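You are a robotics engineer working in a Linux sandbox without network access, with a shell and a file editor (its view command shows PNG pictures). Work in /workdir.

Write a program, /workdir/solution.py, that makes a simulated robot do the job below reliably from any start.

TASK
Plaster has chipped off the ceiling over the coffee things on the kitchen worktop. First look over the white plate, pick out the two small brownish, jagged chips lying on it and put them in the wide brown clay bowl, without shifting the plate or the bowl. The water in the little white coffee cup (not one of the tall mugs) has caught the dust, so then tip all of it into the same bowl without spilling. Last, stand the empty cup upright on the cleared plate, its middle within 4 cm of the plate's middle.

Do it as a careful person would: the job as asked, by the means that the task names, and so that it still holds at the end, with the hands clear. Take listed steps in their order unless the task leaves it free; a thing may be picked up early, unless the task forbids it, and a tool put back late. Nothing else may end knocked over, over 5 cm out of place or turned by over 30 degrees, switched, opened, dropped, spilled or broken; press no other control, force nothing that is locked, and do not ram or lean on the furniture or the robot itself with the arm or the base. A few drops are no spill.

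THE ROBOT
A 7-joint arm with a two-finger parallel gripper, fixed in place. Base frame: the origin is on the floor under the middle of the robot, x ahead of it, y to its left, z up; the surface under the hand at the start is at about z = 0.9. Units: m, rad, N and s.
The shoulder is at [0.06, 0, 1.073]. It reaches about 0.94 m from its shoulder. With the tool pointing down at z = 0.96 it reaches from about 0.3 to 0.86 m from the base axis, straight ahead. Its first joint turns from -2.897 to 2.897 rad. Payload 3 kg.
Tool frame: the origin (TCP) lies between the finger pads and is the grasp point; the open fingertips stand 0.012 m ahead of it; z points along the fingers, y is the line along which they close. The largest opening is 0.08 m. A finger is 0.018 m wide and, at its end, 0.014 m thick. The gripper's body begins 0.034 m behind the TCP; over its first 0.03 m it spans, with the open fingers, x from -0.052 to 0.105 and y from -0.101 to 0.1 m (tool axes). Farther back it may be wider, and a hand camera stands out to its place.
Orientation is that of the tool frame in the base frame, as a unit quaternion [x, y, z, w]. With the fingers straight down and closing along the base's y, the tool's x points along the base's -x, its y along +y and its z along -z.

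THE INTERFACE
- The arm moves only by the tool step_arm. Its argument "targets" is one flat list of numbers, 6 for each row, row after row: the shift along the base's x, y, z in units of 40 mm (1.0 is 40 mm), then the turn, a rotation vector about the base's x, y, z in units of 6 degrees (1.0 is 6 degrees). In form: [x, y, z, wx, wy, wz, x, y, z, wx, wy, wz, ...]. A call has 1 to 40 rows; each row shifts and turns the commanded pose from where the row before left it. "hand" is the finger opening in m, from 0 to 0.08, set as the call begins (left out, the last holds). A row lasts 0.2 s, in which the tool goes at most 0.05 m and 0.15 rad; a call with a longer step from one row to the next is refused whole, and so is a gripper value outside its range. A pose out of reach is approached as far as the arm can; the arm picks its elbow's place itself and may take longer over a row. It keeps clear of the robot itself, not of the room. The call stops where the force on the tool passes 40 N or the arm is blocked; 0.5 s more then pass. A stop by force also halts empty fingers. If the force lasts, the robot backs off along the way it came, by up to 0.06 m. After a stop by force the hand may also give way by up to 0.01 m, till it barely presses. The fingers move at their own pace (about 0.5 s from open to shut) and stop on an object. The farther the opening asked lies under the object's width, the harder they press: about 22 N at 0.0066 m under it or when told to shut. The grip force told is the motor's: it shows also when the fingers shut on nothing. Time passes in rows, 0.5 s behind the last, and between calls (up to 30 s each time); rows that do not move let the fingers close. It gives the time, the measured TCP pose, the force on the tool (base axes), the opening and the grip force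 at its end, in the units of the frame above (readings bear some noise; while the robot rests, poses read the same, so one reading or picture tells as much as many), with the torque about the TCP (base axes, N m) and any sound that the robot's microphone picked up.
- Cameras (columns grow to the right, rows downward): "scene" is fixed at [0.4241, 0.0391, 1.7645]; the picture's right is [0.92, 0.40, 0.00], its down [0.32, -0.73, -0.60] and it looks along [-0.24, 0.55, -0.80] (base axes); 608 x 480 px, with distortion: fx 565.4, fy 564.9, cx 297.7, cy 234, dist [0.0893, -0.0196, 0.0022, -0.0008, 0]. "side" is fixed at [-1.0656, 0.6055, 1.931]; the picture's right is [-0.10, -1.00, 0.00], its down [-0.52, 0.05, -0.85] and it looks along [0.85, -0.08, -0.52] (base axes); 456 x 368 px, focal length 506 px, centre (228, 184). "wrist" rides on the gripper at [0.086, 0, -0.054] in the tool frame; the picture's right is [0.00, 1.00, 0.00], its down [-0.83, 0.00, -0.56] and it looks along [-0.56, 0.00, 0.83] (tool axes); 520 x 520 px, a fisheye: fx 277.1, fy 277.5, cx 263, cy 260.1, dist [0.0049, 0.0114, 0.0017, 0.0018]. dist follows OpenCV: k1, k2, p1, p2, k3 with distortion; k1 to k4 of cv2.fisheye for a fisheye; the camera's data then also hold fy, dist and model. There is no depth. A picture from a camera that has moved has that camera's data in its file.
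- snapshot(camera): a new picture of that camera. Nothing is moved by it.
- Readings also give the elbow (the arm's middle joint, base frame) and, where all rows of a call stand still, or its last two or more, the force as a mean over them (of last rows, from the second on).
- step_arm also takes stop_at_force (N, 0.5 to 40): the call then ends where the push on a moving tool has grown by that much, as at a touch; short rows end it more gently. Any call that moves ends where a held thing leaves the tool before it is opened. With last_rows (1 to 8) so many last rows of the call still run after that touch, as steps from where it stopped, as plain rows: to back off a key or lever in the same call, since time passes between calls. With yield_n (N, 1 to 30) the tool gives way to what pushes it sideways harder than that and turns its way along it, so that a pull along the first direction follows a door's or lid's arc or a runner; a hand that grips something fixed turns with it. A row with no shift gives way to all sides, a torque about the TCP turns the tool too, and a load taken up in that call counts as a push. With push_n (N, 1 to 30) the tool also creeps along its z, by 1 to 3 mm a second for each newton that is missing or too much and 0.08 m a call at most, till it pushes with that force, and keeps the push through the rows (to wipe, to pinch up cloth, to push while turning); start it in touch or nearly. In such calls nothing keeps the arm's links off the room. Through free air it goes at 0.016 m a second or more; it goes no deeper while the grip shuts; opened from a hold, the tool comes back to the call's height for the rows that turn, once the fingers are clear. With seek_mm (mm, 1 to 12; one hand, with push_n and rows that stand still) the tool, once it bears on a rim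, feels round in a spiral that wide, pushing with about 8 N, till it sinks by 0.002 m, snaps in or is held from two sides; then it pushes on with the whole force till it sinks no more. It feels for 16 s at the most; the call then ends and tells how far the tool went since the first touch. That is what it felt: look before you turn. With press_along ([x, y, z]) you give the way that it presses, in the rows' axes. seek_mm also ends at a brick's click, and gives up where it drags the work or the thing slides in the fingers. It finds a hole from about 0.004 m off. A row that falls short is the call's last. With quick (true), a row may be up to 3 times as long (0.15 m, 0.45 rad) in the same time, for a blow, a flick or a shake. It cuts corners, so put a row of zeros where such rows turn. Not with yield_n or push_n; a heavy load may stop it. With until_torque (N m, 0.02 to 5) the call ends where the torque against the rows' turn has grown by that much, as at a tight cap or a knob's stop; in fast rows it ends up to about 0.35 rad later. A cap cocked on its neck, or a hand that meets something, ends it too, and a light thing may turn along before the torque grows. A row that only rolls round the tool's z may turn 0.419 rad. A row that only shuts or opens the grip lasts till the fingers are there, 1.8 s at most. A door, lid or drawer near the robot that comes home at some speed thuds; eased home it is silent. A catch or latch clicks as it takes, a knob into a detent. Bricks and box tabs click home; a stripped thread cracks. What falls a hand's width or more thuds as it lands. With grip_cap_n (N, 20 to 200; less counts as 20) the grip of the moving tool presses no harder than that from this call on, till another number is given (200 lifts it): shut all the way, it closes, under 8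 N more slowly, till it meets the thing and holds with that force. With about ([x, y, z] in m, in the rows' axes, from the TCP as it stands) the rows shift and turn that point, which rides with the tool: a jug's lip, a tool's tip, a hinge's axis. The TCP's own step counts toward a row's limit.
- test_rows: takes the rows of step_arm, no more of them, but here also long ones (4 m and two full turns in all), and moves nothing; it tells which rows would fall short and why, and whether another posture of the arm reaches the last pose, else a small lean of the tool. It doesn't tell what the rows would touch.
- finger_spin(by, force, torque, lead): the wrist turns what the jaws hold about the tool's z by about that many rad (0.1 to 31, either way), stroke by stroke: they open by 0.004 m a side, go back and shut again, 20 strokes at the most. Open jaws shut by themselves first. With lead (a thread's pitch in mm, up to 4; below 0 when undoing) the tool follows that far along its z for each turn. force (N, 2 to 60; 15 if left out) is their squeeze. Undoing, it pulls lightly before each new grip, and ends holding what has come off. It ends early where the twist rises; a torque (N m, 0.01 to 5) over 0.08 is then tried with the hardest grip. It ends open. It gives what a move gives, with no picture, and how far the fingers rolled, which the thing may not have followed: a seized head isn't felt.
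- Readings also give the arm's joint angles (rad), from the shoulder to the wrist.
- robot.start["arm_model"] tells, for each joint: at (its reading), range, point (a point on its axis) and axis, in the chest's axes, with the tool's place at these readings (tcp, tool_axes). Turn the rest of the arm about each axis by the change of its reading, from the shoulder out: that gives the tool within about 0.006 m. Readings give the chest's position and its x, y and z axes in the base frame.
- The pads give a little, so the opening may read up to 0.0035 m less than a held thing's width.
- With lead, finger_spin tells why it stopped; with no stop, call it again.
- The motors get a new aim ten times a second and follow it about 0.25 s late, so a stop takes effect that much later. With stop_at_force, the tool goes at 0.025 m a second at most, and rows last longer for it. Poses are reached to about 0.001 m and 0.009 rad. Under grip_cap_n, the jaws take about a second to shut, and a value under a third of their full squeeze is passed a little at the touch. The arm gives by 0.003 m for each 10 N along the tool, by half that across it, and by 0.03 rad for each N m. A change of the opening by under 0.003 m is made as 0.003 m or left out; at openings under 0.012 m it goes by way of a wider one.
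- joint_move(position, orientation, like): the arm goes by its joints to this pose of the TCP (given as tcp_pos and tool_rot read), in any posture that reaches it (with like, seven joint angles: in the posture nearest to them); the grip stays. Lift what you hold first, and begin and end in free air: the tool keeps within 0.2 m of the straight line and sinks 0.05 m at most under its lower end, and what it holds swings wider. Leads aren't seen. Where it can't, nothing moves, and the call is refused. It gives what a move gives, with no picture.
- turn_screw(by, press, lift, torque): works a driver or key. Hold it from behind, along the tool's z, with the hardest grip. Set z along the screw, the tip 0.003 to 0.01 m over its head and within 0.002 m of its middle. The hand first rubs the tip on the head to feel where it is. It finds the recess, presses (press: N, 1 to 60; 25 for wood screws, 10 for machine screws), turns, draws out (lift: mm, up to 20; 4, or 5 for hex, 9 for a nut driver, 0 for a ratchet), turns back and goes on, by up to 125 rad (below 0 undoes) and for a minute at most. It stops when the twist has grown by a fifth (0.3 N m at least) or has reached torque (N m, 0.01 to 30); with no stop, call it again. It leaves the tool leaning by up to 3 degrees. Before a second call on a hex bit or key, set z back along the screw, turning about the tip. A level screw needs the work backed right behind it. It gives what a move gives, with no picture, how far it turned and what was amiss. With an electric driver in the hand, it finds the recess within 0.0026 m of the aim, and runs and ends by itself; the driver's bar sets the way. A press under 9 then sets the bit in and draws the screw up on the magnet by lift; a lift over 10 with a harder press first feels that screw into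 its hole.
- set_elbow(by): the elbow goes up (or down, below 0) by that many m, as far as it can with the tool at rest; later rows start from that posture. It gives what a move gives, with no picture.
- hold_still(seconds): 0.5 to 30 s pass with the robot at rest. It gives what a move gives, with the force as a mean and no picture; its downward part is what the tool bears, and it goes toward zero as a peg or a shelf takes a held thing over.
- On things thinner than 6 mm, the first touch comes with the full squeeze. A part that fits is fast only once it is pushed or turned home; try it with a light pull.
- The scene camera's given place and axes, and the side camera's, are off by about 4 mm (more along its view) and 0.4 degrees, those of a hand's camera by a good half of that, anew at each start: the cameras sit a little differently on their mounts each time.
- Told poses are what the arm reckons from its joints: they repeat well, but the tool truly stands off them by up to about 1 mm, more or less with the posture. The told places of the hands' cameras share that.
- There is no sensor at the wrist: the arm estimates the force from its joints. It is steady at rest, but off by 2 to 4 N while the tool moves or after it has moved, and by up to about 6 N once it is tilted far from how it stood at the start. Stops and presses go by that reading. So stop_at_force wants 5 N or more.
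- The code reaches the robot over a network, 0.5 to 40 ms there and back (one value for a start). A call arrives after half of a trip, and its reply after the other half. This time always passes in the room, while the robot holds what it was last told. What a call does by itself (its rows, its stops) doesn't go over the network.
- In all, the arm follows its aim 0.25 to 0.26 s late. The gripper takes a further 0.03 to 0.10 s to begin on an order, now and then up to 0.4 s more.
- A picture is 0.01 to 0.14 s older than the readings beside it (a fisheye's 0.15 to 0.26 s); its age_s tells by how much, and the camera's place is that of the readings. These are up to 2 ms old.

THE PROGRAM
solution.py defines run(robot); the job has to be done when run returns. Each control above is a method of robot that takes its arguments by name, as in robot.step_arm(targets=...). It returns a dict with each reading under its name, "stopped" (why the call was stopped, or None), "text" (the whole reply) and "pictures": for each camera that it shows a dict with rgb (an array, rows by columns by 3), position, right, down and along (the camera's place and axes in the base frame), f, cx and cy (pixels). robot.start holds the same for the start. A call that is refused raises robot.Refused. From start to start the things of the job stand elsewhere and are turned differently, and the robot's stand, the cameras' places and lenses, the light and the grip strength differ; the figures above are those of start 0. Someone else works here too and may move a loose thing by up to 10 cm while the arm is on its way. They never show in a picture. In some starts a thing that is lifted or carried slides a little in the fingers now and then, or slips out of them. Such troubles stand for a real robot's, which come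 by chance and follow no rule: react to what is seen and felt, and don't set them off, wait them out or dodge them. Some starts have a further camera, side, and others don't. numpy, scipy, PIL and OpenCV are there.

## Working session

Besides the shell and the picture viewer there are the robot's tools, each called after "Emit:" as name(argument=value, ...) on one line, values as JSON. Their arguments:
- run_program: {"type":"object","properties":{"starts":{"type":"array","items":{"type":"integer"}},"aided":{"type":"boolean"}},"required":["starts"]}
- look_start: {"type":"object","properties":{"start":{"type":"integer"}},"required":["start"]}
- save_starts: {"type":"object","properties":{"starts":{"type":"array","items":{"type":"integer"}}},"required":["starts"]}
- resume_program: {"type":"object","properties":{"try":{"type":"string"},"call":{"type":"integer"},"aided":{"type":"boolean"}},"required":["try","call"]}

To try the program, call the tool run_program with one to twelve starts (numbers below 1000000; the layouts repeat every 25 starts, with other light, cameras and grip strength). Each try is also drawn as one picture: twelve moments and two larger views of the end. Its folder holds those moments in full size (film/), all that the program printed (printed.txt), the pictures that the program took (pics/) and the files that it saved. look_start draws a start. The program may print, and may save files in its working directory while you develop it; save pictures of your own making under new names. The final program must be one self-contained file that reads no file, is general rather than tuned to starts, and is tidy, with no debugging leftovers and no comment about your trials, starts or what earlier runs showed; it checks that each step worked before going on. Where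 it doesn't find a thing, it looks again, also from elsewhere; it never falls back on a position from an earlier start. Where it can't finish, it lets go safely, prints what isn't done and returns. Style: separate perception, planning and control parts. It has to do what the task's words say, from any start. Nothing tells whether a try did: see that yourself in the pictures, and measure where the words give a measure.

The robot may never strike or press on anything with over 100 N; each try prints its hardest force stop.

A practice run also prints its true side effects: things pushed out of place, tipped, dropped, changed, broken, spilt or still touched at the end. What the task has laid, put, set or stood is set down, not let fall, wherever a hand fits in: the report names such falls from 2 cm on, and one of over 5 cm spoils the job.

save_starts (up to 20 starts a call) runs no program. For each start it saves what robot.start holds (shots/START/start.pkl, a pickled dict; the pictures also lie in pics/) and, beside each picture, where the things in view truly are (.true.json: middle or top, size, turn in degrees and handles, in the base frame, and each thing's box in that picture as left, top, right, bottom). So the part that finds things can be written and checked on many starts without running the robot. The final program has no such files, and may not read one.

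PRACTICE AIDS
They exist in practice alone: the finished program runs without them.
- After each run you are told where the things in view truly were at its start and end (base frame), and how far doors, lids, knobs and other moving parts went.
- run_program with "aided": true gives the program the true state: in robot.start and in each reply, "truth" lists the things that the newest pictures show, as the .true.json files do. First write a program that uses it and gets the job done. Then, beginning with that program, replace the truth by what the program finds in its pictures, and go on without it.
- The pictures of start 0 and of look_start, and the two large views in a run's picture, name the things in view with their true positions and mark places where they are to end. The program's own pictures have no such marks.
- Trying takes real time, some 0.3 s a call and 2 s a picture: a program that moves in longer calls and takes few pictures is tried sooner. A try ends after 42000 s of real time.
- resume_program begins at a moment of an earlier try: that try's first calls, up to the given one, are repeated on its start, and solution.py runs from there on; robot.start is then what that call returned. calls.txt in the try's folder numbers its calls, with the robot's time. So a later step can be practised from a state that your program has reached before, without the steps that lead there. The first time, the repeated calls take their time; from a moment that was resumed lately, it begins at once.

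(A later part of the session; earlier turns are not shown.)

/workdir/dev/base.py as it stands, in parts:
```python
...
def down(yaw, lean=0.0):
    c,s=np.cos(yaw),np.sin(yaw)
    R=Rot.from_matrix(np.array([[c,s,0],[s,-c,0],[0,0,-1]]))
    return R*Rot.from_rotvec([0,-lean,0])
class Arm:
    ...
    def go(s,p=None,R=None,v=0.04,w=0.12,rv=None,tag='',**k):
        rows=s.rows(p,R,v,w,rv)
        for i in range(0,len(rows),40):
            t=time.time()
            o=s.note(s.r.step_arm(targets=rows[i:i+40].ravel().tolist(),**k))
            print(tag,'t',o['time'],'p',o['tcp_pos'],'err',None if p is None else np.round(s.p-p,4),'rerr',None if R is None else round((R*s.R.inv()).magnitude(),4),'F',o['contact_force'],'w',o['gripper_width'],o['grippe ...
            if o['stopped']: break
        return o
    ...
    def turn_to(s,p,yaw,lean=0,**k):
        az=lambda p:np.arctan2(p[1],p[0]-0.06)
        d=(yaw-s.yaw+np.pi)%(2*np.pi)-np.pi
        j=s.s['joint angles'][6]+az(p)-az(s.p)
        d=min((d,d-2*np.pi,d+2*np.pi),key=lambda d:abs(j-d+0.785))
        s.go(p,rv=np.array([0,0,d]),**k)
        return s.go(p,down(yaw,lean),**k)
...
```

View /workdir/v/a.png

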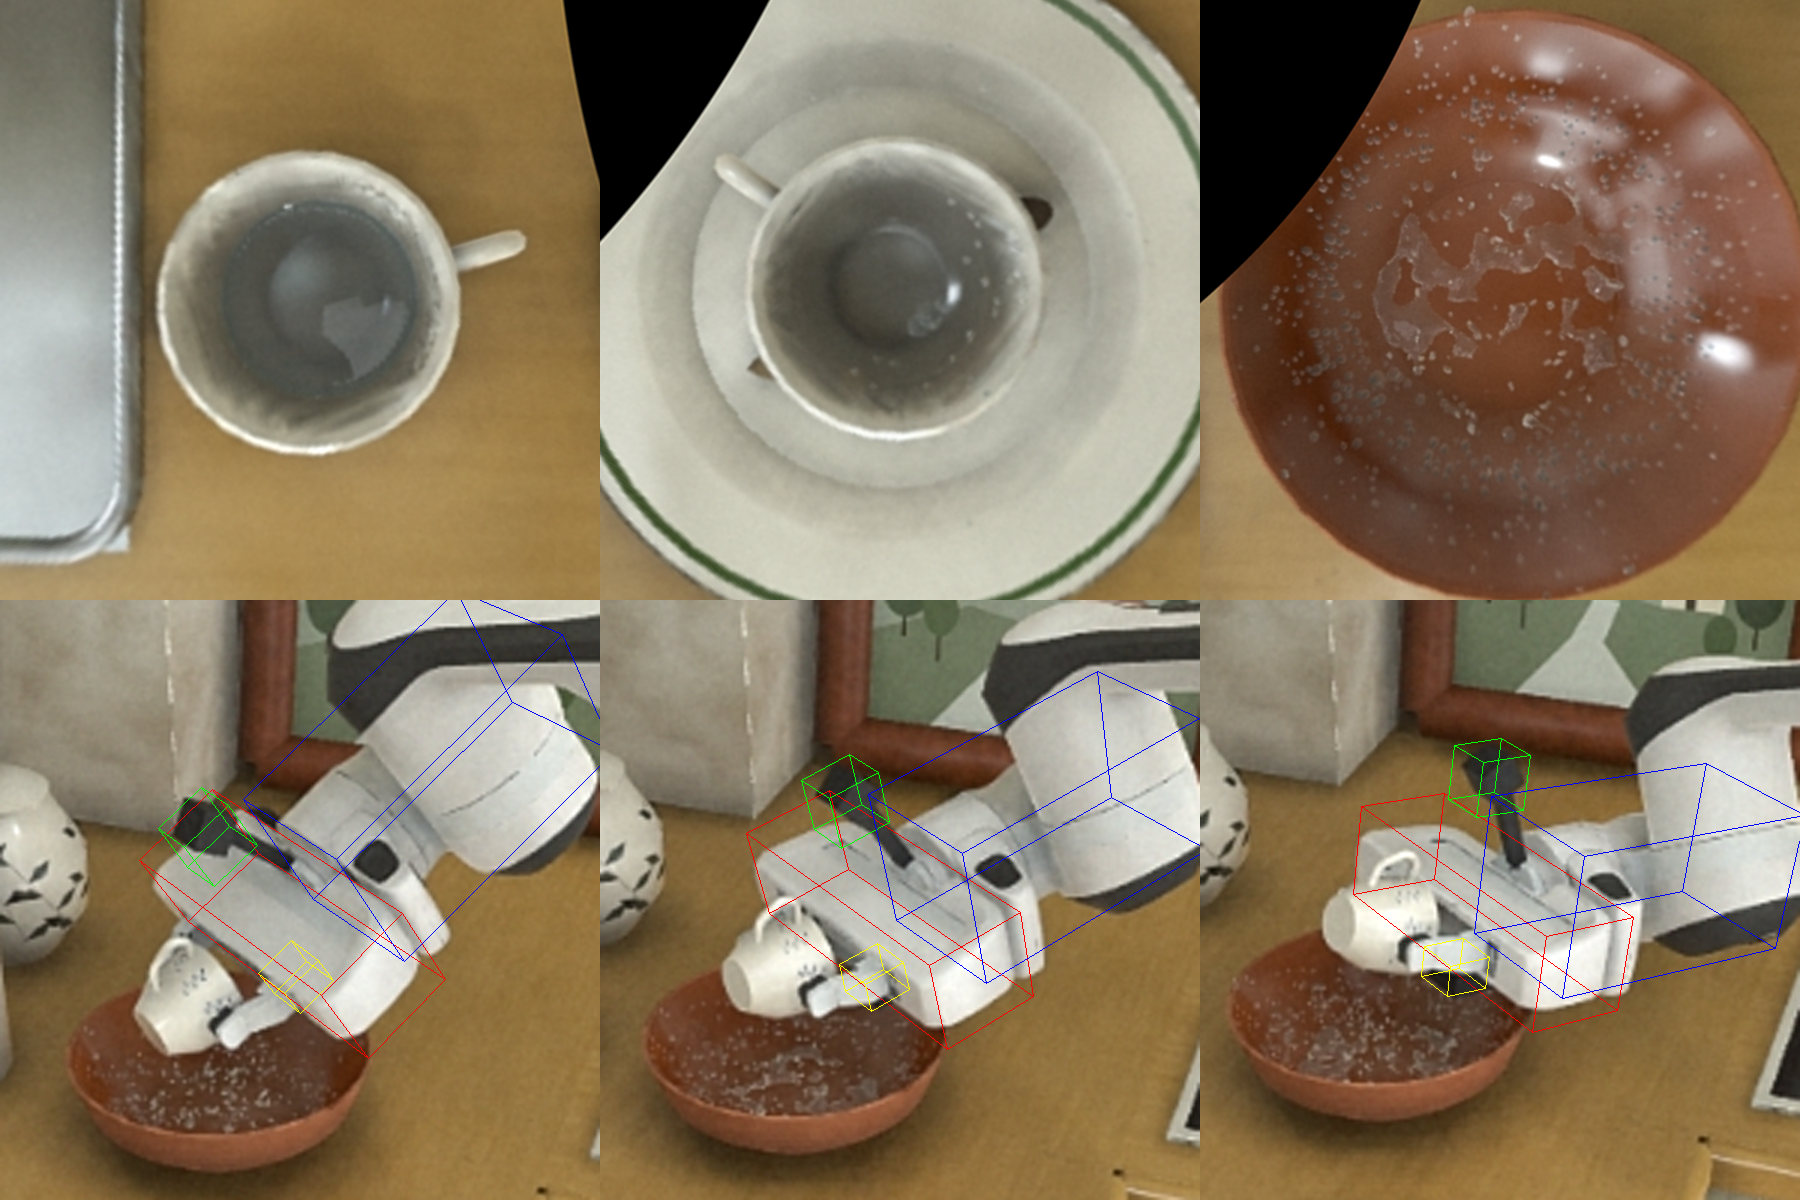

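```bash
cd /workdir; cat > dev/e4.py <<'E'
import json
def run(robot):
    a=Arm(robot); T=a.truth
    log=[]
    def snap(c,tag):
        a.snap(c); log.append(dict(tag=tag,cam=c,width=a.s['gripper_width'],truth={k:a.truth[k] for k in ('side plate','clay bowl','coffee cup','plaster flake') if k in a.truth}))
    pl=np.array(T['side plate'][0]['centre'])
    rad=np.arctan2(pl[1],pl[0]-0.06); u=np.array([np.cos(rad),np.sin(rad),0]); l=np.array([-u[1],u[0],0])
    at=lambda p,z:np.r_[p[:2],z]
    for k,s in enumerate((-0.12,0,0.12)):
        p=at(pl-0.12*u+s*l,1.19)
        (a.turn_to(p,rad+np.pi,np.radians(12),hand=0.08) if k==0 else a.go(p,down(rad+np.pi,np.radians(12)))); snap('wrist','survey%d'%k)
    snap('scene','scene')
    pl=np.array(T['side plate'][0]['centre'])
    for k,rel in enumerate((270,90)):
        y=rad+np.radians(rel); x=np.array([np.cos(y),np.sin(y),0])
        a.turn_to(at(pl-0.03*x,1.04),y); snap('wrist','plate%d'%k)
    bo=np.array(T['clay bowl'][0]['centre']); r=np.arctan2(bo[1],bo[0]-0.06); y=r+np.radians(110); x=np.array([np.cos(y),np.sin(y),0])
    a.turn_to(at(bo+0.0*x-0.02*np.array([np.cos(r),np.sin(r),0]),1.04),y); snap('wrist','bowl')
    cup=T['coffee cup'][0]; h=np.radians(cup['yaw']); c=np.array(cup['centre'])-0.011*np.array([np.cos(h),np.sin(h),0])
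    r=np.arctan2(c[1],c[0]-0.06); y=r+np.pi; x=np.array([np.cos(y),np.sin(y),0])
    a.turn_to(at(pl,1.04),y)
    a.go(at(c-0.04*x,1.03),down(y)); snap('wrist','cup0')
    y=h if 75<np.degrees(h-r)%360 or np.degrees(h-r)%360<15 else h+np.radians(45)*np.sign(np.degrees(h-r)%360-45)
    a.turn_to(at(c,1.03),y,np.radians(10)); snap('wrist','cup1')
    cup=T['coffee cup'][0]; h=np.radians(cup['yaw']); c=np.array(cup['centre'])-0.011*np.array([np.cos(h),np.sin(h),0])
    a.go(at(c,0.995),down(y,np.radians(10))); snap('wrist','cup2')
    json.dump(log,open('log.json','w'))
E
cat dev/base.py dev/e4.py > solution.py
```

```text
(no output)
```

Emit:
run_program(starts=[100,102,103,107,108,111,115,118,121,122,124,109], aided=true)

```text
start 100: the program ran to its end; ended at 33 s after 26 calls; force stops 0; side effects: none; picture: runs/007_start100/film.png
truly, at the start (base frame, m): plaster flake middle [0.179, 0.511, 0.91], turned 0.0 degrees; clay bowl middle [0.481, 0.532, 0.931], turned 97.0 degrees; plaster flake middle [0.24, 0.55, 0.91], turned 1.0 degrees; coffee cup middle [0.254, 0.681, 0.926], turned 84.0 degrees; side plate middle [0.21, 0.53, 0.908], turned 0.0 degrees
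truly, at the end (base frame, m): plaster flake middle [0.179, 0.511, 0.91], turned 0.0 degrees; clay bowl middle [0.481, 0.532, 0.931], turned 97.0 degrees; plaster flake middle [0.24, 0.55, 0.91], turned 1.0 degrees; coffee cup middle [0.254, 0.681, 0.926], turned 84.0 degrees; side plate middle [0.21, 0.53, 0.908], turned 0.0 degrees; mug middle [0.346, 0.808, 0.947], turned 10.0 degrees; mug middle [0.175, 0.881, 0.947], turned 80.0 degrees; mug middle [0.275, 0.899, 0.947], turned -20.0 degrees; storage crock middle [0.455, 0.83, 0.985], turned 0.0 degrees; crock lid middle [0.455, 0.83, 1.086], turned 0.0 degrees; cream pot middle [0.025, 0.815, 0.933], turned 0.0 degrees; mug middle [0.069, 0.903, 0.947], turned 170.0 degrees; cinnamon jar middle [0.01, 0.935, 0.944], turned 0.0 degrees; programme dial middle [0.04, 0.412, 0.763], turned to 0.0 degrees (shut 0.0, open 300.0); cleaning cloth middle [-0.14, 0.579, 0.905], its own corners [[-0.184, 0.525, 0.903], [-0.179, 0.523, 0.905], [-0.177, 0.524, 0.906], [-0.182, 0.527, 0.909]], 27% lying open; upturned funnel middle [-0.06, 0.94, 0.967], turned 0.0 degrees
truly, parts that move: oven timer dial turns from 0 (shut) to 270 (open) degrees: -0 at the start, -0 to -0 on the way, -0 at the end; programme dial turns from 0 (shut) to 300 (open) degrees: 0 at the start, 0 to 0 on the way, 0 at the end; spin speed dial turns from 0 (shut) to 120 (open) degrees: 60 at the start, 60 to 60 on the way, 60 at the end
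1, 1.367, -0.23] None
 t 3.6 p [0.2929, 0.3812, 1.1898] err [ 0.0001 -0.0007 -0.0002] rerr 0.0079 F [0.4, 0.0, -0.3] w 0.0799 0.1 q [1.18, -0.49, -0.15, 2.309, -0.017, 1.112, -0.243] None
 t 5.0 p [0.1771, 0.4144, 1.1897] err [-0.0002 -0.0001 -0.0003] rerr 0.0033 F [1.3, -0.3, 0.5] w 0.0799 0.0 q [1.264, -0.541, 0.028, 2.356, 0.016, 1.112, -0.014] None
 t 6.1 p [0.0615, 0.4474, 1.1902] err [-0.0004  0.0002  0.0002] rerr 0.0053 F [0.7, -0.5, -0.6] w 0.0799 0.0 q [1.314, -0.496, 0.23, 2.306, 0.063, 1.115, 0.211] None
 t 9.4 p [0.181, 0.539, 1.0404] err [-0.0001  0.0008  0.0004] rerr None F [-0.4, 0.0, -0.3] w 0.0799 0.0 q [1.44, 0.047, -0.15, 2.098, 0.262, 1.012, -1.721] None
 t 10.3 p [0.1811, 0.5379, 1.0403] err [-0.     -0.0003  0.0003] rerr 0.0122 F [0.0, -0.3, 1.1] w 0.0799 0.0 q [1.473, 0.042, -0.122, 2.101, -0.007, 0.998, -1.513] None
 t 16.3 p [0.2379, 0.5212, 1.0401] err [-0.001  -0.0006  0.0001] rerr None F [0.7, 0.8, -0.1] w 0.0799 0.1 q [1.361, 0.042, -0.122, 2.1, 0.012, 1.002, 1.513] None
 t 17.0 p [0.239, 0.5219, 1.0401] err [0.0001 0.0001 0.0001] rerr 0.0092 F [1.8, 0.2, 0.3] w 0.0799 0.0 q [1.361, 0.045, -0.122, 2.096, 0.014, 1.004, 1.501] None
 t 18.8 p [0.4696, 0.5172, 1.0396] err [ 0.001   0.0009 -0.0004] rerr None F [-0.6, 0.5, 0.3] w 0.0799 0.1 q [1.089, 0.372, -0.22, 1.655, 0.091, 1.124, 1.168] None
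 t 19.4 p [0.4673, 0.5157, 1.0401] err [-0.0013 -0.0006  0.0001] rerr 0.0041 F [0.4, -0.3, -0.9] w 0.0799 0.1 q [1.093, 0.363, -0.22, 1.669, 0.087, 1.117, 1.171] None
 t 22.8 p [0.2104, 0.5298, 1.0405] err [ 0.0004 -0.0002  0.0005] rerr None F [1.0, 0.1, -0.5] w 0.0799 0.0 q [1.206, 0.037, 0.091, 2.107, -0.007, 0.995, -0.002] None
 t 23.5 p [0.2095, 0.5305, 1.0393] err [-0.0005  0.0005 -0.0007] rerr 0.0041 F [0.0, 0.0, 0.7] w 0.0799 0.0 q [1.206, 0.042, 0.091, 2.105, -0.005, 0.993, 0.01] None
 t 25.1 p [0.264, 0.708, 1.0299] err [ 0.0001 -0.0005 -0.0001] rerr 0.0073 F [0.3, 0.2, -0.8] w 0.0799 0.1 q [1.271, 0.66, 0.028, 1.21, -0.019, 1.279, 0.009] None
 t 31.2 p [0.2532, 0.6691, 1.0304] err [ 0.0003 -0.001   0.0004] rerr None F [0.6, 0.2, 0.3] w 0.0799 0.1 q [0.874, 0.55, 0.534, 1.478, -0.293, 1.187, -3.154] None
 t 32.1 p [0.2528, 0.6693, 1.0296] err [-0.0001 -0.0008 -0.0004] rerr 0.0053 F [0.6, 0.8, -0.1] w 0.0799 0.1 q [0.963, 0.689, 0.504, 1.216, -0.323, 1.487, -3.154] None
 t 32.8 p [0.2526, 0.6708, 0.996] err [-0.0003  0.0007  0.001 ] rerr 0.0101 F [0.9, 0.5, -1.1] w 0.0799 0.1 q [0.962, 0.717, 0.499, 1.26, -0.344, 1.426, -3.149] None

start 102: the program ran to its end; ended at 31 s after 26 calls; force stops 0; side effects: none; picture: runs/007_start102/film.png
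truly, at the start (base frame, m): plaster flake middle [0.229, 0.511, 0.91], turned 0.0 degrees; clay bowl middle [0.553, 0.55, 0.931], turned 110.0 degrees; plaster flake middle [0.29, 0.55, 0.91], turned 1.0 degrees; coffee cup middle [0.166, 0.719, 0.926], turned -33.0 degrees; side plate middle [0.26, 0.53, 0.908], turned 0.0 degrees; cleaning cloth middle [-0.09, 0.579, 0.905], its own corners [[-0.134, 0.525, 0.903], [-0.129, 0.523, 0.905], [-0.127, 0.524, 0.906], [-0.132, 0.527, 0.909]], 27% lying open; cream pot middle [0.075, 0.815, 0.933], turned 0.0 degrees
truly, at the end (base frame, m): plaster flake middle [0.229, 0.511, 0.91], turned 0.0 degrees; clay bowl middle [0.553, 0.55, 0.931], turned 110.0 degrees; plaster flake middle [0.29, 0.55, 0.91], turned 1.0 degrees; coffee cup middle [0.166, 0.719, 0.926], turned -33.0 degrees; side plate middle [0.26, 0.53, 0.908], turned 0.0 degrees; cream pot middle [0.075, 0.815, 0.933], turned 0.0 degrees; mug middle [0.225, 0.881, 0.947], turned 80.0 degrees; mug middle [0.119, 0.903, 0.947], turned 170.0 degrees; cinnamon jar middle [0.06, 0.935, 0.944], turned 0.0 degrees; mug middle [0.325, 0.899, 0.947], turned -20.0 degrees; mug middle [0.396, 0.808, 0.947], turned 10.0 degrees; upturned funnel middle [-0.01, 0.94, 0.967], turned 0.0 degrees; cleaning cloth middle [-0.09, 0.579, 0.905], its own corners [[-0.134, 0.525, 0.903], [-0.129, 0.523, 0.905], [-0.127, 0.524, 0.906], [-0.132, 0.527, 0.909]], 27% lying open; storage crock middle [0.505, 0.83, 0.985], turned 0.0 degrees; crock lid middle [0.505, 0.83, 1.086], turned 0.0 degrees; small red jug middle [-0.153, 0.94, 0.942], turned 10.0 degrees
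truly, parts that move: programme dial turns from 0 (shut) to 300 (open) degrees: 0 at the start, 0 to 0 on the way, 0 at the end; spin speed dial turns from 0 (shut) to 120 (open) degrees: 60 at the start, 60 to 60 on the way, 60 at the end; oven timer dial turns from 0 (shut) to 270 (open) degrees: -0 at the start, -0 to -0 on the way, -0 at the end
314, -0.154, 2.098, -0.047, 1.358, -0.225] None
 t 3.7 p [0.3295, 0.3755, 1.191] err [-0.0004  0.0001  0.001 ] rerr 0.0023 F [0.0, -1.5, 2.2] w 0.08 0.0 q [1.117, -0.438, -0.161, 2.26, -0.017, 1.114, -0.237] None
 t 4.8 p [0.2177, 0.4184, 1.1899] err [ 0.0001  0.0007 -0.0001] rerr 0.0037 F [-0.3, -0.4, 2.4] w 0.08 0.1 q [1.204, -0.483, 0.005, 2.309, 0.002, 1.108, 0.002] None
 t 6.0 p [0.1054, 0.4599, 1.1897] err [ 0.     -0.0002 -0.0003] rerr 0.0042 F [1.8, 0.0, 2.4] w 0.08 0.0 q [1.258, -0.442, 0.199, 2.264, 0.04, 1.112, 0.225] None
 t 9.4 p [0.2318, 0.5409, 1.0398] err [-0.0001  0.0003 -0.0002] rerr None F [-0.2, -1.2, 2.2] w 0.08 0.1 q [1.311, 0.096, -0.108, 2.037, 0.258, 1.033, -1.719] None
 t 10.4 p [0.2318, 0.5409, 1.0408] err [-0.0001  0.0003  0.0008] rerr 0.0089 F [-0.9, 0.3, 0.7] w 0.08 0.1 q [1.354, 0.086, -0.094, 2.044, 0.012, 1.005, -1.522] None
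 t 16.4 p [0.2884, 0.5191, 1.0398] err [ 0.0003 -0.0003 -0.0002] rerr None F [-0.4, 0.2, -0.6] w 0.08 0.1 q [1.447, 0.094, -0.297, 2.037, 0.03, 1.019, 1.499] None
 t 17.1 p [0.2879, 0.5194, 1.0402] err [-0.0002 -0.      0.0002] rerr 0.0064 F [0.5, 0.0, -1.1] w 0.08 0.3 q [1.447, 0.094, -0.297, 2.037, 0.03, 1.019, 1.497] None
 t 19.1 p [0.5395, 0.5347, 1.0405] err [-0.0002 -0.0004  0.0005] rerr None F [-0.3, 0.2, 1.5] w 0.08 0.1 q [1.115, 0.606, -0.386, 1.319, 0.234, 1.264, 1.093] None
 t 19.8 p [0.5403, 0.5349, 1.0397] err [ 0.0006 -0.0002 -0.0003] rerr 0.0083 F [-0.9, -0.5, 2.4] w 0.08 0.0 q [1.124, 0.602, -0.393, 1.332, 0.225, 1.246, 1.107] None
 t 23.5 p [0.26, 0.5308, 1.0397] err [ 0.      0.0008 -0.0003] rerr None F [-1.4, 1.4, -0.8] w 0.08 0.1 q [1.258, 0.087, -0.049, 2.046, 0.007, 1.007, -0.229] None
 t 24.2 p [0.2603, 0.529, 1.04] err [ 0.0003 -0.001   0.    ] rerr 0.0046 F [1.9, 1.1, 2.0] w 0.08 0.1 q [1.257, 0.082, -0.049, 2.049, 0.007, 1.007, -0.236] None
 t 26.2 p [0.162, 0.7654, 1.0305] err [-0.0001  0.0008  0.0005] rerr 0.0023 F [0.7, 1.0, 0.8] w 0.08 0.1 q [1.447, 0.852, -0.016, 0.883, 0.01, 1.408, -0.003] None
 t 28.7 p [0.1576, 0.7257, 1.0304] err [0.0008 0.0007 0.0004] rerr None F [0.0, 0.9, 1.8] w 0.08 0.0 q [1.342, 0.637, 0.138, 1.257, -0.091, 1.253, -1.08] None
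 t 29.7 p [0.1558, 0.7247, 1.0305] err [-0.001  -0.0003  0.0005] rerr 0.0023 F [0.0, 1.8, 1.6] w 0.08 0.0 q [1.25, 0.583, 0.204, 1.375, 0.054, 1.121, -1.166] None
 t 30.6 p [0.1572, 0.7249, 0.9945] err [ 0.0004 -0.0001 -0.0005] rerr 0.0062 F [1.4, 1.1, 1.5] w 0.08 0.1 q [1.244, 0.613, 0.209, 1.419, 0.049, 1.049, -1.182] None

start 103: the program ran to its end; ended at 32 s after 26 calls; force stops 0; side effects: none; picture: runs/007_start103/film.png
truly, at the start (base frame, m): plaster flake middle [0.229, 0.511, 0.91], turned 0.0 degrees; clay bowl middle [0.541, 0.539, 0.931], turned -7.0 degrees; plaster flake middle [0.29, 0.55, 0.91], turned 1.0 degrees; coffee cup middle [0.073, 0.694, 0.926], turned -49.0 degrees; side plate middle [0.26, 0.53, 0.908], turned 0.0 degrees
truly, at the end (base frame, m): clay bowl middle [0.541, 0.539, 0.931], turned -7.0 degrees; plaster flake middle [0.29, 0.55, 0.91], turned 1.0 degrees; coffee cup middle [0.073, 0.694, 0.926], turned -49.0 degrees; side plate middle [0.26, 0.53, 0.908], turned 0.0 degrees; cream pot middle [0.075, 0.815, 0.933], turned 0.0 degrees; mug middle [0.119, 0.903, 0.947], turned 170.0 degrees; cleaning cloth middle [-0.09, 0.579, 0.905], its own corners [[-0.134, 0.525, 0.903], [-0.129, 0.523, 0.905], [-0.127, 0.524, 0.906], [-0.132, 0.527, 0.909]], 27% lying open; mug middle [0.225, 0.881, 0.947], turned 80.0 degrees; cinnamon jar middle [0.06, 0.935, 0.944], turned 0.0 degrees; upturned funnel middle [-0.01, 0.94, 0.967], turned 0.0 degrees; mug middle [0.325, 0.899, 0.947], turned -20.0 degrees; small red jug middle [-0.153, 0.94, 0.942], turned 10.0 degrees; mug middle [0.396, 0.808, 0.947], turned 10.0 degrees; water bottle middle [-0.29, 0.84, 1.059], turned 10.0 degrees
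truly, parts that move: programme dial turns from 0 (shut) to 300 (open) degrees: 0 at the start, 0 to 0 on the way, 0 at the end; oven timer dial turns from 0 (shut) to 270 (open) degrees: -0 at the start, -0 to -0 on the way, -0 at the end
0.3311, 0.3752, 1.1904] err [ 0.0012 -0.0002  0.0004] rerr 0.0084 F [0.1, -0.3, -2.8] w 0.0799 0.1 q [0.887, -0.428, 0.033, 2.257, 0.079, 1.119, -0.321] None
 t 5.1 p [0.2168, 0.4178, 1.189] err [-0.0008  0.0001 -0.001 ] rerr 0.0045 F [0.2, -1.1, -3.2] w 0.0799 0.1 q [0.986, -0.499, 0.188, 2.316, 0.112, 1.108, -0.084] None
 t 6.4 p [0.1053, 0.4601, 1.1901] err [-0.0001  0.      0.0001] rerr 0.0031 F [-1.4, -0.3, -2.2] w 0.0799 0.0 q [1.042, -0.471, 0.379, 2.264, 0.145, 1.114, 0.143] None
 t 9.9 p [0.2317, 0.5403, 1.0408] err [-0.0002 -0.0003  0.0008] rerr None F [-2.0, 0.3, -0.6] w 0.0799 0.0 q [1.107, 0.091, 0.101, 2.042, 0.237, 1.026, -1.702] None
 t 10.8 p [0.2321, 0.5403, 1.0405] err [ 0.0002 -0.0003  0.0005] rerr 0.0061 F [-1.2, -0.8, -3.4] w 0.0799 0.1 q [1.148, 0.086, 0.115, 2.046, -0.01, 1.007, -1.511] None
 t 16.8 p [0.2883, 0.5186, 1.0394] err [ 0.0002 -0.0008 -0.0006] rerr None F [-1.0, -1.3, -3.1] w 0.0799 0.0 q [1.129, 0.089, 0.028, 2.04, -0.007, 1.018, 1.522] None
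 t 17.7 p [0.2892, 0.5192, 1.0404] err [ 0.0011 -0.0002  0.0004] rerr 0.003 F [1.0, -0.2, -2.6] w 0.0799 0.0 q [1.127, 0.087, 0.028, 2.042, -0.002, 1.011, 1.515] None
 t 19.5 p [0.5262, 0.5241, 1.0401] err [-0.0015  0.      0.0001] rerr None F [-0.7, -1.6, -1.9] w 0.0799 0.0 q [0.89, 0.511, -0.061, 1.428, 0.037, 1.208, 1.196] None
 t 20.2 p [0.5284, 0.5238, 1.0397] err [ 0.0007 -0.0003 -0.0003] rerr 0.0048 F [1.4, 0.9, -2.8] w 0.0799 0.0 q [0.892, 0.511, -0.066, 1.429, 0.031, 1.199, 1.206] None
 t 24.2 p [0.2601, 0.5309, 1.0397] err [ 0.0001  0.0009 -0.0003] rerr None F [0.0, 0.0, -3.2] w 0.0799 0.0 q [0.925, 0.089, 0.29, 2.047, -0.019, 1.005, -0.339] None
 t 25.0 p [0.2602, 0.5299, 1.0398] err [ 0.0002 -0.0001 -0.0002] rerr 0.0042 F [-0.5, 1.0, -1.1] w 0.0799 0.0 q [0.927, 0.089, 0.29, 2.046, -0.033, 1.011, -0.328] None
 t 27.1 p [0.0654, 0.7428, 1.0305] err [-0.0007  0.0005  0.0005] rerr 0.0054 F [0.3, -2.2, -1.0] w 0.0799 0.0 q [1.356, 0.705, 0.323, 1.168, -0.218, 1.302, 0.105] None
 t 29.9 p [0.0659, 0.7022, 1.0293] err [ 0.0001 -0.0001 -0.0007] rerr None F [-0.5, -0.3, -3.5] w 0.0799 0.1 q [1.206, 0.56, 0.464, 1.443, -0.255, 1.197, -0.585] None
 t 30.8 p [0.0653, 0.7022, 1.0304] err [-0.0005 -0.0001  0.0004] rerr 0.0094 F [-1.6, -0.2, -2.1] w 0.0799 0.0 q [1.114, 0.489, 0.515, 1.602, -0.154, 0.979, -0.648] None
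 t 31.6 p [0.0657, 0.7025, 0.9946] err [-0.0001  0.0002 -0.0004] rerr 0.0033 F [-2.5, 0.5, -0.5] w 0.0799 0.0 q [1.114, 0.529, 0.508, 1.639, -0.166, 0.906, -0.646] None

start 107: the program ran to its end; ended at 32 s after 26 calls; force stops 0; side effects: none; picture: runs/007_start107/film.png
truly, at the start (base frame, m): plaster flake middle [0.179, 0.511, 0.91], turned 0.0 degrees; clay bowl middle [0.429, 0.469, 0.931], turned 81.0 degrees; plaster flake middle [0.24, 0.55, 0.91], turned 1.0 degrees; coffee cup middle [0.042, 0.416, 0.926], turned 18.0 degrees; side plate middle [0.21, 0.53, 0.908], turned 0.0 degrees; crock lid middle [0.455, 0.83, 1.086], turned 0.0 degrees; mug middle [0.346, 0.808, 0.947], turned 10.0 degrees
truly, at the end (base frame, m): plaster flake middle [0.179, 0.511, 0.91], turned 0.0 degrees; clay bowl middle [0.429, 0.469, 0.931], turned 81.0 degrees; plaster flake middle [0.24, 0.55, 0.91], turned 1.0 degrees; coffee cup middle [0.042, 0.416, 0.926], turned 18.0 degrees; side plate middle [0.21, 0.53, 0.908], turned 0.0 degrees; programme dial middle [0.04, 0.412, 0.763], turned to 0.0 degrees (shut 0.0, open 300.0); cleaning cloth middle [-0.14, 0.579, 0.905], its own corners [[-0.184, 0.525, 0.903], [-0.179, 0.523, 0.905], [-0.177, 0.524, 0.906], [-0.182, 0.527, 0.909]], 27% lying open; spin speed dial middle [-0.06, 0.412, 0.755], turned to 60.0 degrees (shut 0.0, open 120.0); half load button middle [-0.158, 0.421, 0.757], slid to -0.0 (shut 0.0, open 0.004); washer start button middle [-0.188, 0.421, 0.757], slid to -0.0 (shut 0.0, open 0.004); washer power button middle [-0.218, 0.421, 0.757], slid to -0.0 (shut 0.0, open 0.004); cream pot middle [0.025, 0.815, 0.933], turned 0.0 degrees
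truly, parts that move: oven timer dial turns from 0 (shut) to 270 (open) degrees: -0 at the start, -0 to -0 on the way, -0 at the end; programme dial turns from 0 (shut) to 300 (open) degrees: 0 at the start, 0 to 0 on the way, 0 at the end; spin speed dial turns from 0 (shut) to 120 (open) degrees: 60 at the start, 60 to 60 on the way, 60 at the end; half load button slides from 0 (shut) to 4 (open) mm: -0 at the start, -0 to -0 on the way, -0 at the end; washer start button slides from 0 (shut) to 4 (open) mm: -0 at the start, -0 to -0 on the way, -0 at the end; washer power button slides from 0 (shut) to 4 (open) mm: -0 at the start, -0 to -0 on the way, -0 at the end
, 1.361, -0.201] None
 t 3.7 p [0.2932, 0.382, 1.19] err [0.0004 0.0001 0.    ] rerr 0.0067 F [0.1, 0.6, -1.4] w 0.0801 0.0 q [1.293, -0.496, -0.243, 2.302, -0.082, 1.119, -0.197] None
 t 5.2 p [0.1768, 0.4144, 1.1904] err [-0.0005 -0.0001  0.0004] rerr 0.0086 F [1.3, 0.7, 0.7] w 0.0801 0.1 q [1.37, -0.539, -0.058, 2.349, -0.045, 1.122, 0.042] None
 t 6.3 p [0.0615, 0.4473, 1.1897] err [-0.0004  0.0001 -0.0003] rerr 0.0042 F [0.8, 1.4, -1.6] w 0.0801 0.0 q [1.454, -0.485, 0.113, 2.307, -0.003, 1.112, 0.265] None
 t 9.7 p [0.1812, 0.5381, 1.0401] err [ 0.0001 -0.0001  0.0001] rerr None F [0.9, 0.5, 0.2] w 0.0801 0.2 q [1.546, 0.052, -0.26, 2.091, 0.265, 1.03, -1.726] None
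 t 10.7 p [0.1807, 0.5381, 1.0402] err [-0.0004 -0.0001  0.0002] rerr 0.0117 F [-0.7, 0.3, -1.2] w 0.0801 0.1 q [1.58, 0.038, -0.232, 2.108, 0.005, 0.986, -1.517] None
 t 16.6 p [0.241, 0.5219, 1.0406] err [0.0021 0.0001 0.0006] rerr None F [-0.1, 0.2, -1.8] w 0.0801 0.0 q [1.459, 0.051, -0.225, 2.087, 0.017, 1.012, 1.503] None
 t 17.3 p [0.2387, 0.5217, 1.0398] err [-0.0002 -0.0001 -0.0002] rerr 0.0046 F [0.9, 0.2, -1.1] w 0.0801 0.0 q [1.461, 0.045, -0.222, 2.098, 0.009, 1.0, 1.511] None
 t 19.0 p [0.4167, 0.4535, 1.0395] err [ 0.0001  0.0002 -0.0005] rerr None F [-0.4, 2.0, -1.7] w 0.0801 0.0 q [1.234, 0.122, -0.34, 2.007, 0.049, 1.019, 1.183] None
 t 19.8 p [0.4168, 0.4531, 1.0396] err [ 0.0002 -0.0002 -0.0004] rerr 0.0044 F [-1.0, 1.5, -2.0] w 0.0801 0.0 q [1.234, 0.122, -0.34, 2.007, 0.047, 1.019, 1.183] None
 t 23.7 p [0.2093, 0.5292, 1.0402] err [-0.0007 -0.0008  0.0002] rerr None F [1.1, 1.4, -0.4] w 0.0801 0.1 q [1.339, 0.038, -0.042, 2.105, -0.002, 1.0, -0.342] None
 t 24.5 p [0.21, 0.5301, 1.0405] err [0.     0.0001 0.0005] rerr 0.0086 F [1.2, 1.5, -0.4] w 0.0801 0.0 q [1.335, 0.04, -0.042, 2.101, 0.012, 1.0, -0.351] None
 t 26.2 p [0.0284, 0.4525, 1.0293] err [-0.0004 -0.     -0.0007] rerr 0.0051 F [1.7, 1.6, 0.1] w 0.0801 0.1 q [1.581, -0.229, 0.059, 2.438, 0.012, 0.934, -0.005] None
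 t 30.0 p [0.0319, 0.4124, 1.0291] err [ 0.0004 -0.0002 -0.0009] rerr None F [0.1, 1.5, -0.5] w 0.0801 0.0 q [1.798, -0.363, -0.157, 2.566, -0.07, 0.929, -1.763] None
 t 30.9 p [0.0318, 0.4131, 1.0303] err [0.0003 0.0005 0.0003] rerr 0.0048 F [1.4, 1.1, -1.4] w 0.0801 0.1 q [1.829, -0.335, -0.243, 2.525, 0.103, 0.993, -1.916] None
 t 31.7 p [0.0312, 0.4122, 0.9951] err [-0.0003 -0.0004  0.0001] rerr 0.0066 F [1.5, 1.3, 0.0] w 0.0801 0.0 q [1.827, -0.279, -0.243, 2.573, 0.126, 0.897, -1.936] None

start 108: the program ran to its end; ended at 34 s after 26 calls; force stops 0; side effects: none; picture: runs/007_start108/film.png
truly, at the start (base frame, m): plaster flake middle [0.229, 0.561, 0.91], turned 0.0 degrees; clay bowl middle [0.545, 0.536, 0.931], turned -106.0 degrees; plaster flake middle [0.29, 0.6, 0.91], turned 1.0 degrees; coffee cup middle [0.177, 0.76, 0.926], turned 108.0 degrees; side plate middle [0.26, 0.58, 0.908], turned 0.0 degrees
truly, at the end (base frame, m): plaster flake middle [0.229, 0.561, 0.91], turned 0.0 degrees; clay bowl middle [0.545, 0.536, 0.931], turned -106.0 degrees; plaster flake middle [0.29, 0.6, 0.91], turned 1.0 degrees; coffee cup middle [0.177, 0.76, 0.926], turned 108.0 degrees; side plate middle [0.26, 0.58, 0.908], turned 0.0 degrees; cream pot middle [0.075, 0.865, 0.933], turned 0.0 degrees; mug middle [0.225, 0.931, 0.947], turned 80.0 degrees; mug middle [0.119, 0.953, 0.947], turned 170.0 degrees; mug middle [0.396, 0.858, 0.947], turned 10.0 degrees; mug middle [0.325, 0.949, 0.947], turned -20.0 degrees; cleaning cloth middle [-0.09, 0.629, 0.905], its own corners [[-0.134, 0.575, 0.903], [-0.129, 0.573, 0.905], [-0.127, 0.574, 0.906], [-0.132, 0.577, 0.909]], 27% lying open; storage crock middle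 [0.505, 0.88, 0.985], turned 0.0 degrees; crock lid middle [0.505, 0.88, 1.086], turned 0.0 degrees; programme dial middle [0.091, 0.462, 0.763], turned to 0.0 degrees (shut 0.0, open 300.0); spin speed dial middle [-0.01, 0.462, 0.755], turned to 60.0 degrees (shut 0.0, open 120.0); small red jug middle [-0.153, 0.99, 0.942], turned 10.0 degrees
truly, parts that move: oven timer dial turns from 0 (shut) to 270 (open) degrees: -0 at the start, -0 to -0 on the way, -0 at the end; programme dial turns from 0 (shut) to 300 (open) degrees: 0 at the start, 0 to 0 on the way, 0 at the end; spin speed dial turns from 0 (shut) to 120 (open) degrees: 60 at the start, 60 to 60 on the way, 60 at the end
007, 1.356, -0.25] None
 t 3.7 p [0.3348, 0.4273, 1.1894] err [ 0.0005 -0.0001 -0.0006] rerr 0.009 F [0.3, 0.3, -1.3] w 0.0799 0.0 q [0.981, -0.291, 0.003, 2.136, 0.054, 1.096, -0.267] None
 t 5.2 p [0.2206, 0.4665, 1.1903] err [-0.0003 -0.0001  0.0003] rerr 0.0035 F [-1.5, 1.1, 0.1] w 0.0799 0.1 q [1.087, -0.342, 0.134, 2.182, 0.052, 1.093, -0.038] None
 t 6.6 p [0.1071, 0.5066, 1.1898] err [-0.0003  0.0009 -0.0002] rerr 0.0101 F [0.7, 0.5, 0.7] w 0.0799 0.1 q [1.145, -0.309, 0.311, 2.14, 0.049, 1.089, 0.188] None
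 t 10.0 p [0.233, 0.5892, 1.0403] err [ 0.0014 -0.0006  0.0003] rerr None F [-0.3, 1.9, 0.5] w 0.0799 0.1 q [1.094, 0.229, 0.145, 1.861, 0.213, 1.065, -1.681] None
 t 10.9 p [0.2312, 0.5886, 1.0397] err [-0.0004 -0.0012 -0.0003] rerr 0.0104 F [0.8, 0.5, 1.4] w 0.0799 0.1 q [1.168, 0.22, 0.129, 1.868, -0.033, 1.049, -1.491] None
 t 16.9 p [0.2872, 0.5705, 1.0399] err [-0.0012  0.0003 -0.0001] rerr None F [-0.7, 1.3, 0.1] w 0.0799 0.1 q [1.405, 0.23, -0.229, 1.857, 0.059, 1.061, 1.489] None
 t 17.6 p [0.2886, 0.5701, 1.0401] err [ 0.0002 -0.0001  0.0001] rerr 0.0004 F [-0.9, 0.8, -0.9] w 0.0799 0.0 q [1.401, 0.23, -0.229, 1.855, 0.059, 1.061, 1.482] None
 t 19.6 p [0.5321, 0.5208, 1.0404] err [ 0.0005 -0.0004  0.0004] rerr None F [-1.0, 0.2, -1.4] w 0.0799 0.1 q [1.087, 0.541, -0.333, 1.41, 0.185, 1.229, 1.119] None
 t 20.4 p [0.5317, 0.5215, 1.0393] err [ 0.0001  0.0003 -0.0007] rerr 0.0028 F [-2.1, 0.6, 0.3] w 0.0799 0.1 q [1.091, 0.536, -0.333, 1.424, 0.182, 1.211, 1.122] None
 t 23.9 p [0.2601, 0.5799, 1.04] err [ 0.0001 -0.0001  0.    ] rerr None F [0.1, 1.6, -0.7] w 0.0799 0.0 q [1.203, 0.22, 0.038, 1.866, -0.007, 1.051, -0.168] None
 t 24.7 p [0.2593, 0.5797, 1.04] err [-0.0007 -0.0003  0.    ] rerr 0.009 F [0.2, 0.6, 0.5] w 0.0799 0.1 q [1.203, 0.223, 0.038, 1.857, -0.009, 1.066, -0.171] None
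 t 26.9 p [0.1902, 0.778, 1.0299] err [ 0.0035 -0.011  -0.0001] rerr 0.0078 F [-0.4, 2.3, -0.3] w 0.0799 0.1 q [1.393, 1.063, 0.042, 0.51, -0.04, 1.569, 0.007] None
 t 32.3 p [0.181, 0.7491, 1.0294] err [ 0.0006 -0.0004 -0.0006] rerr None F [0.1, 0.1, 0.5] w 0.0799 0.0 q [1.141, 0.812, 0.469, 1.031, -0.34, 1.368, -2.7] None
 t 33.3 p [0.1792, 0.7487, 1.0299] err [-0.0012 -0.0008 -0.0001] rerr 0.0379 F [-0.5, -0.4, -0.2] w 0.0799 0.0 q [1.293, 1.072, 0.367, 0.499, -0.272, 1.728, -2.77] None
 t 34.2 p [0.1809, 0.7479, 0.9951] err [ 0.0005 -0.0016  0.0001] rerr 0.0021 F [1.0, 0.8, 0.2] w 0.0799 0.0 q [1.3, 1.147, 0.363, 0.443, -0.267, 1.742, -2.78] None

start 111: the program ran to its end; ended at 29 s after 26 calls; force stops 0; side effects: none; picture: runs/007_start111/film.png
truly, at the start (base frame, m): plaster flake middle [0.229, 0.561, 0.91], turned 0.0 degrees; clay bowl middle [0.488, 0.574, 0.931], turned -92.0 degrees; plaster flake middle [0.29, 0.6, 0.91], turned 1.0 degrees; coffee cup middle [0.07, 0.478, 0.926], turned -107.0 degrees; side plate middle [0.26, 0.58, 0.908], turned 0.0 degrees
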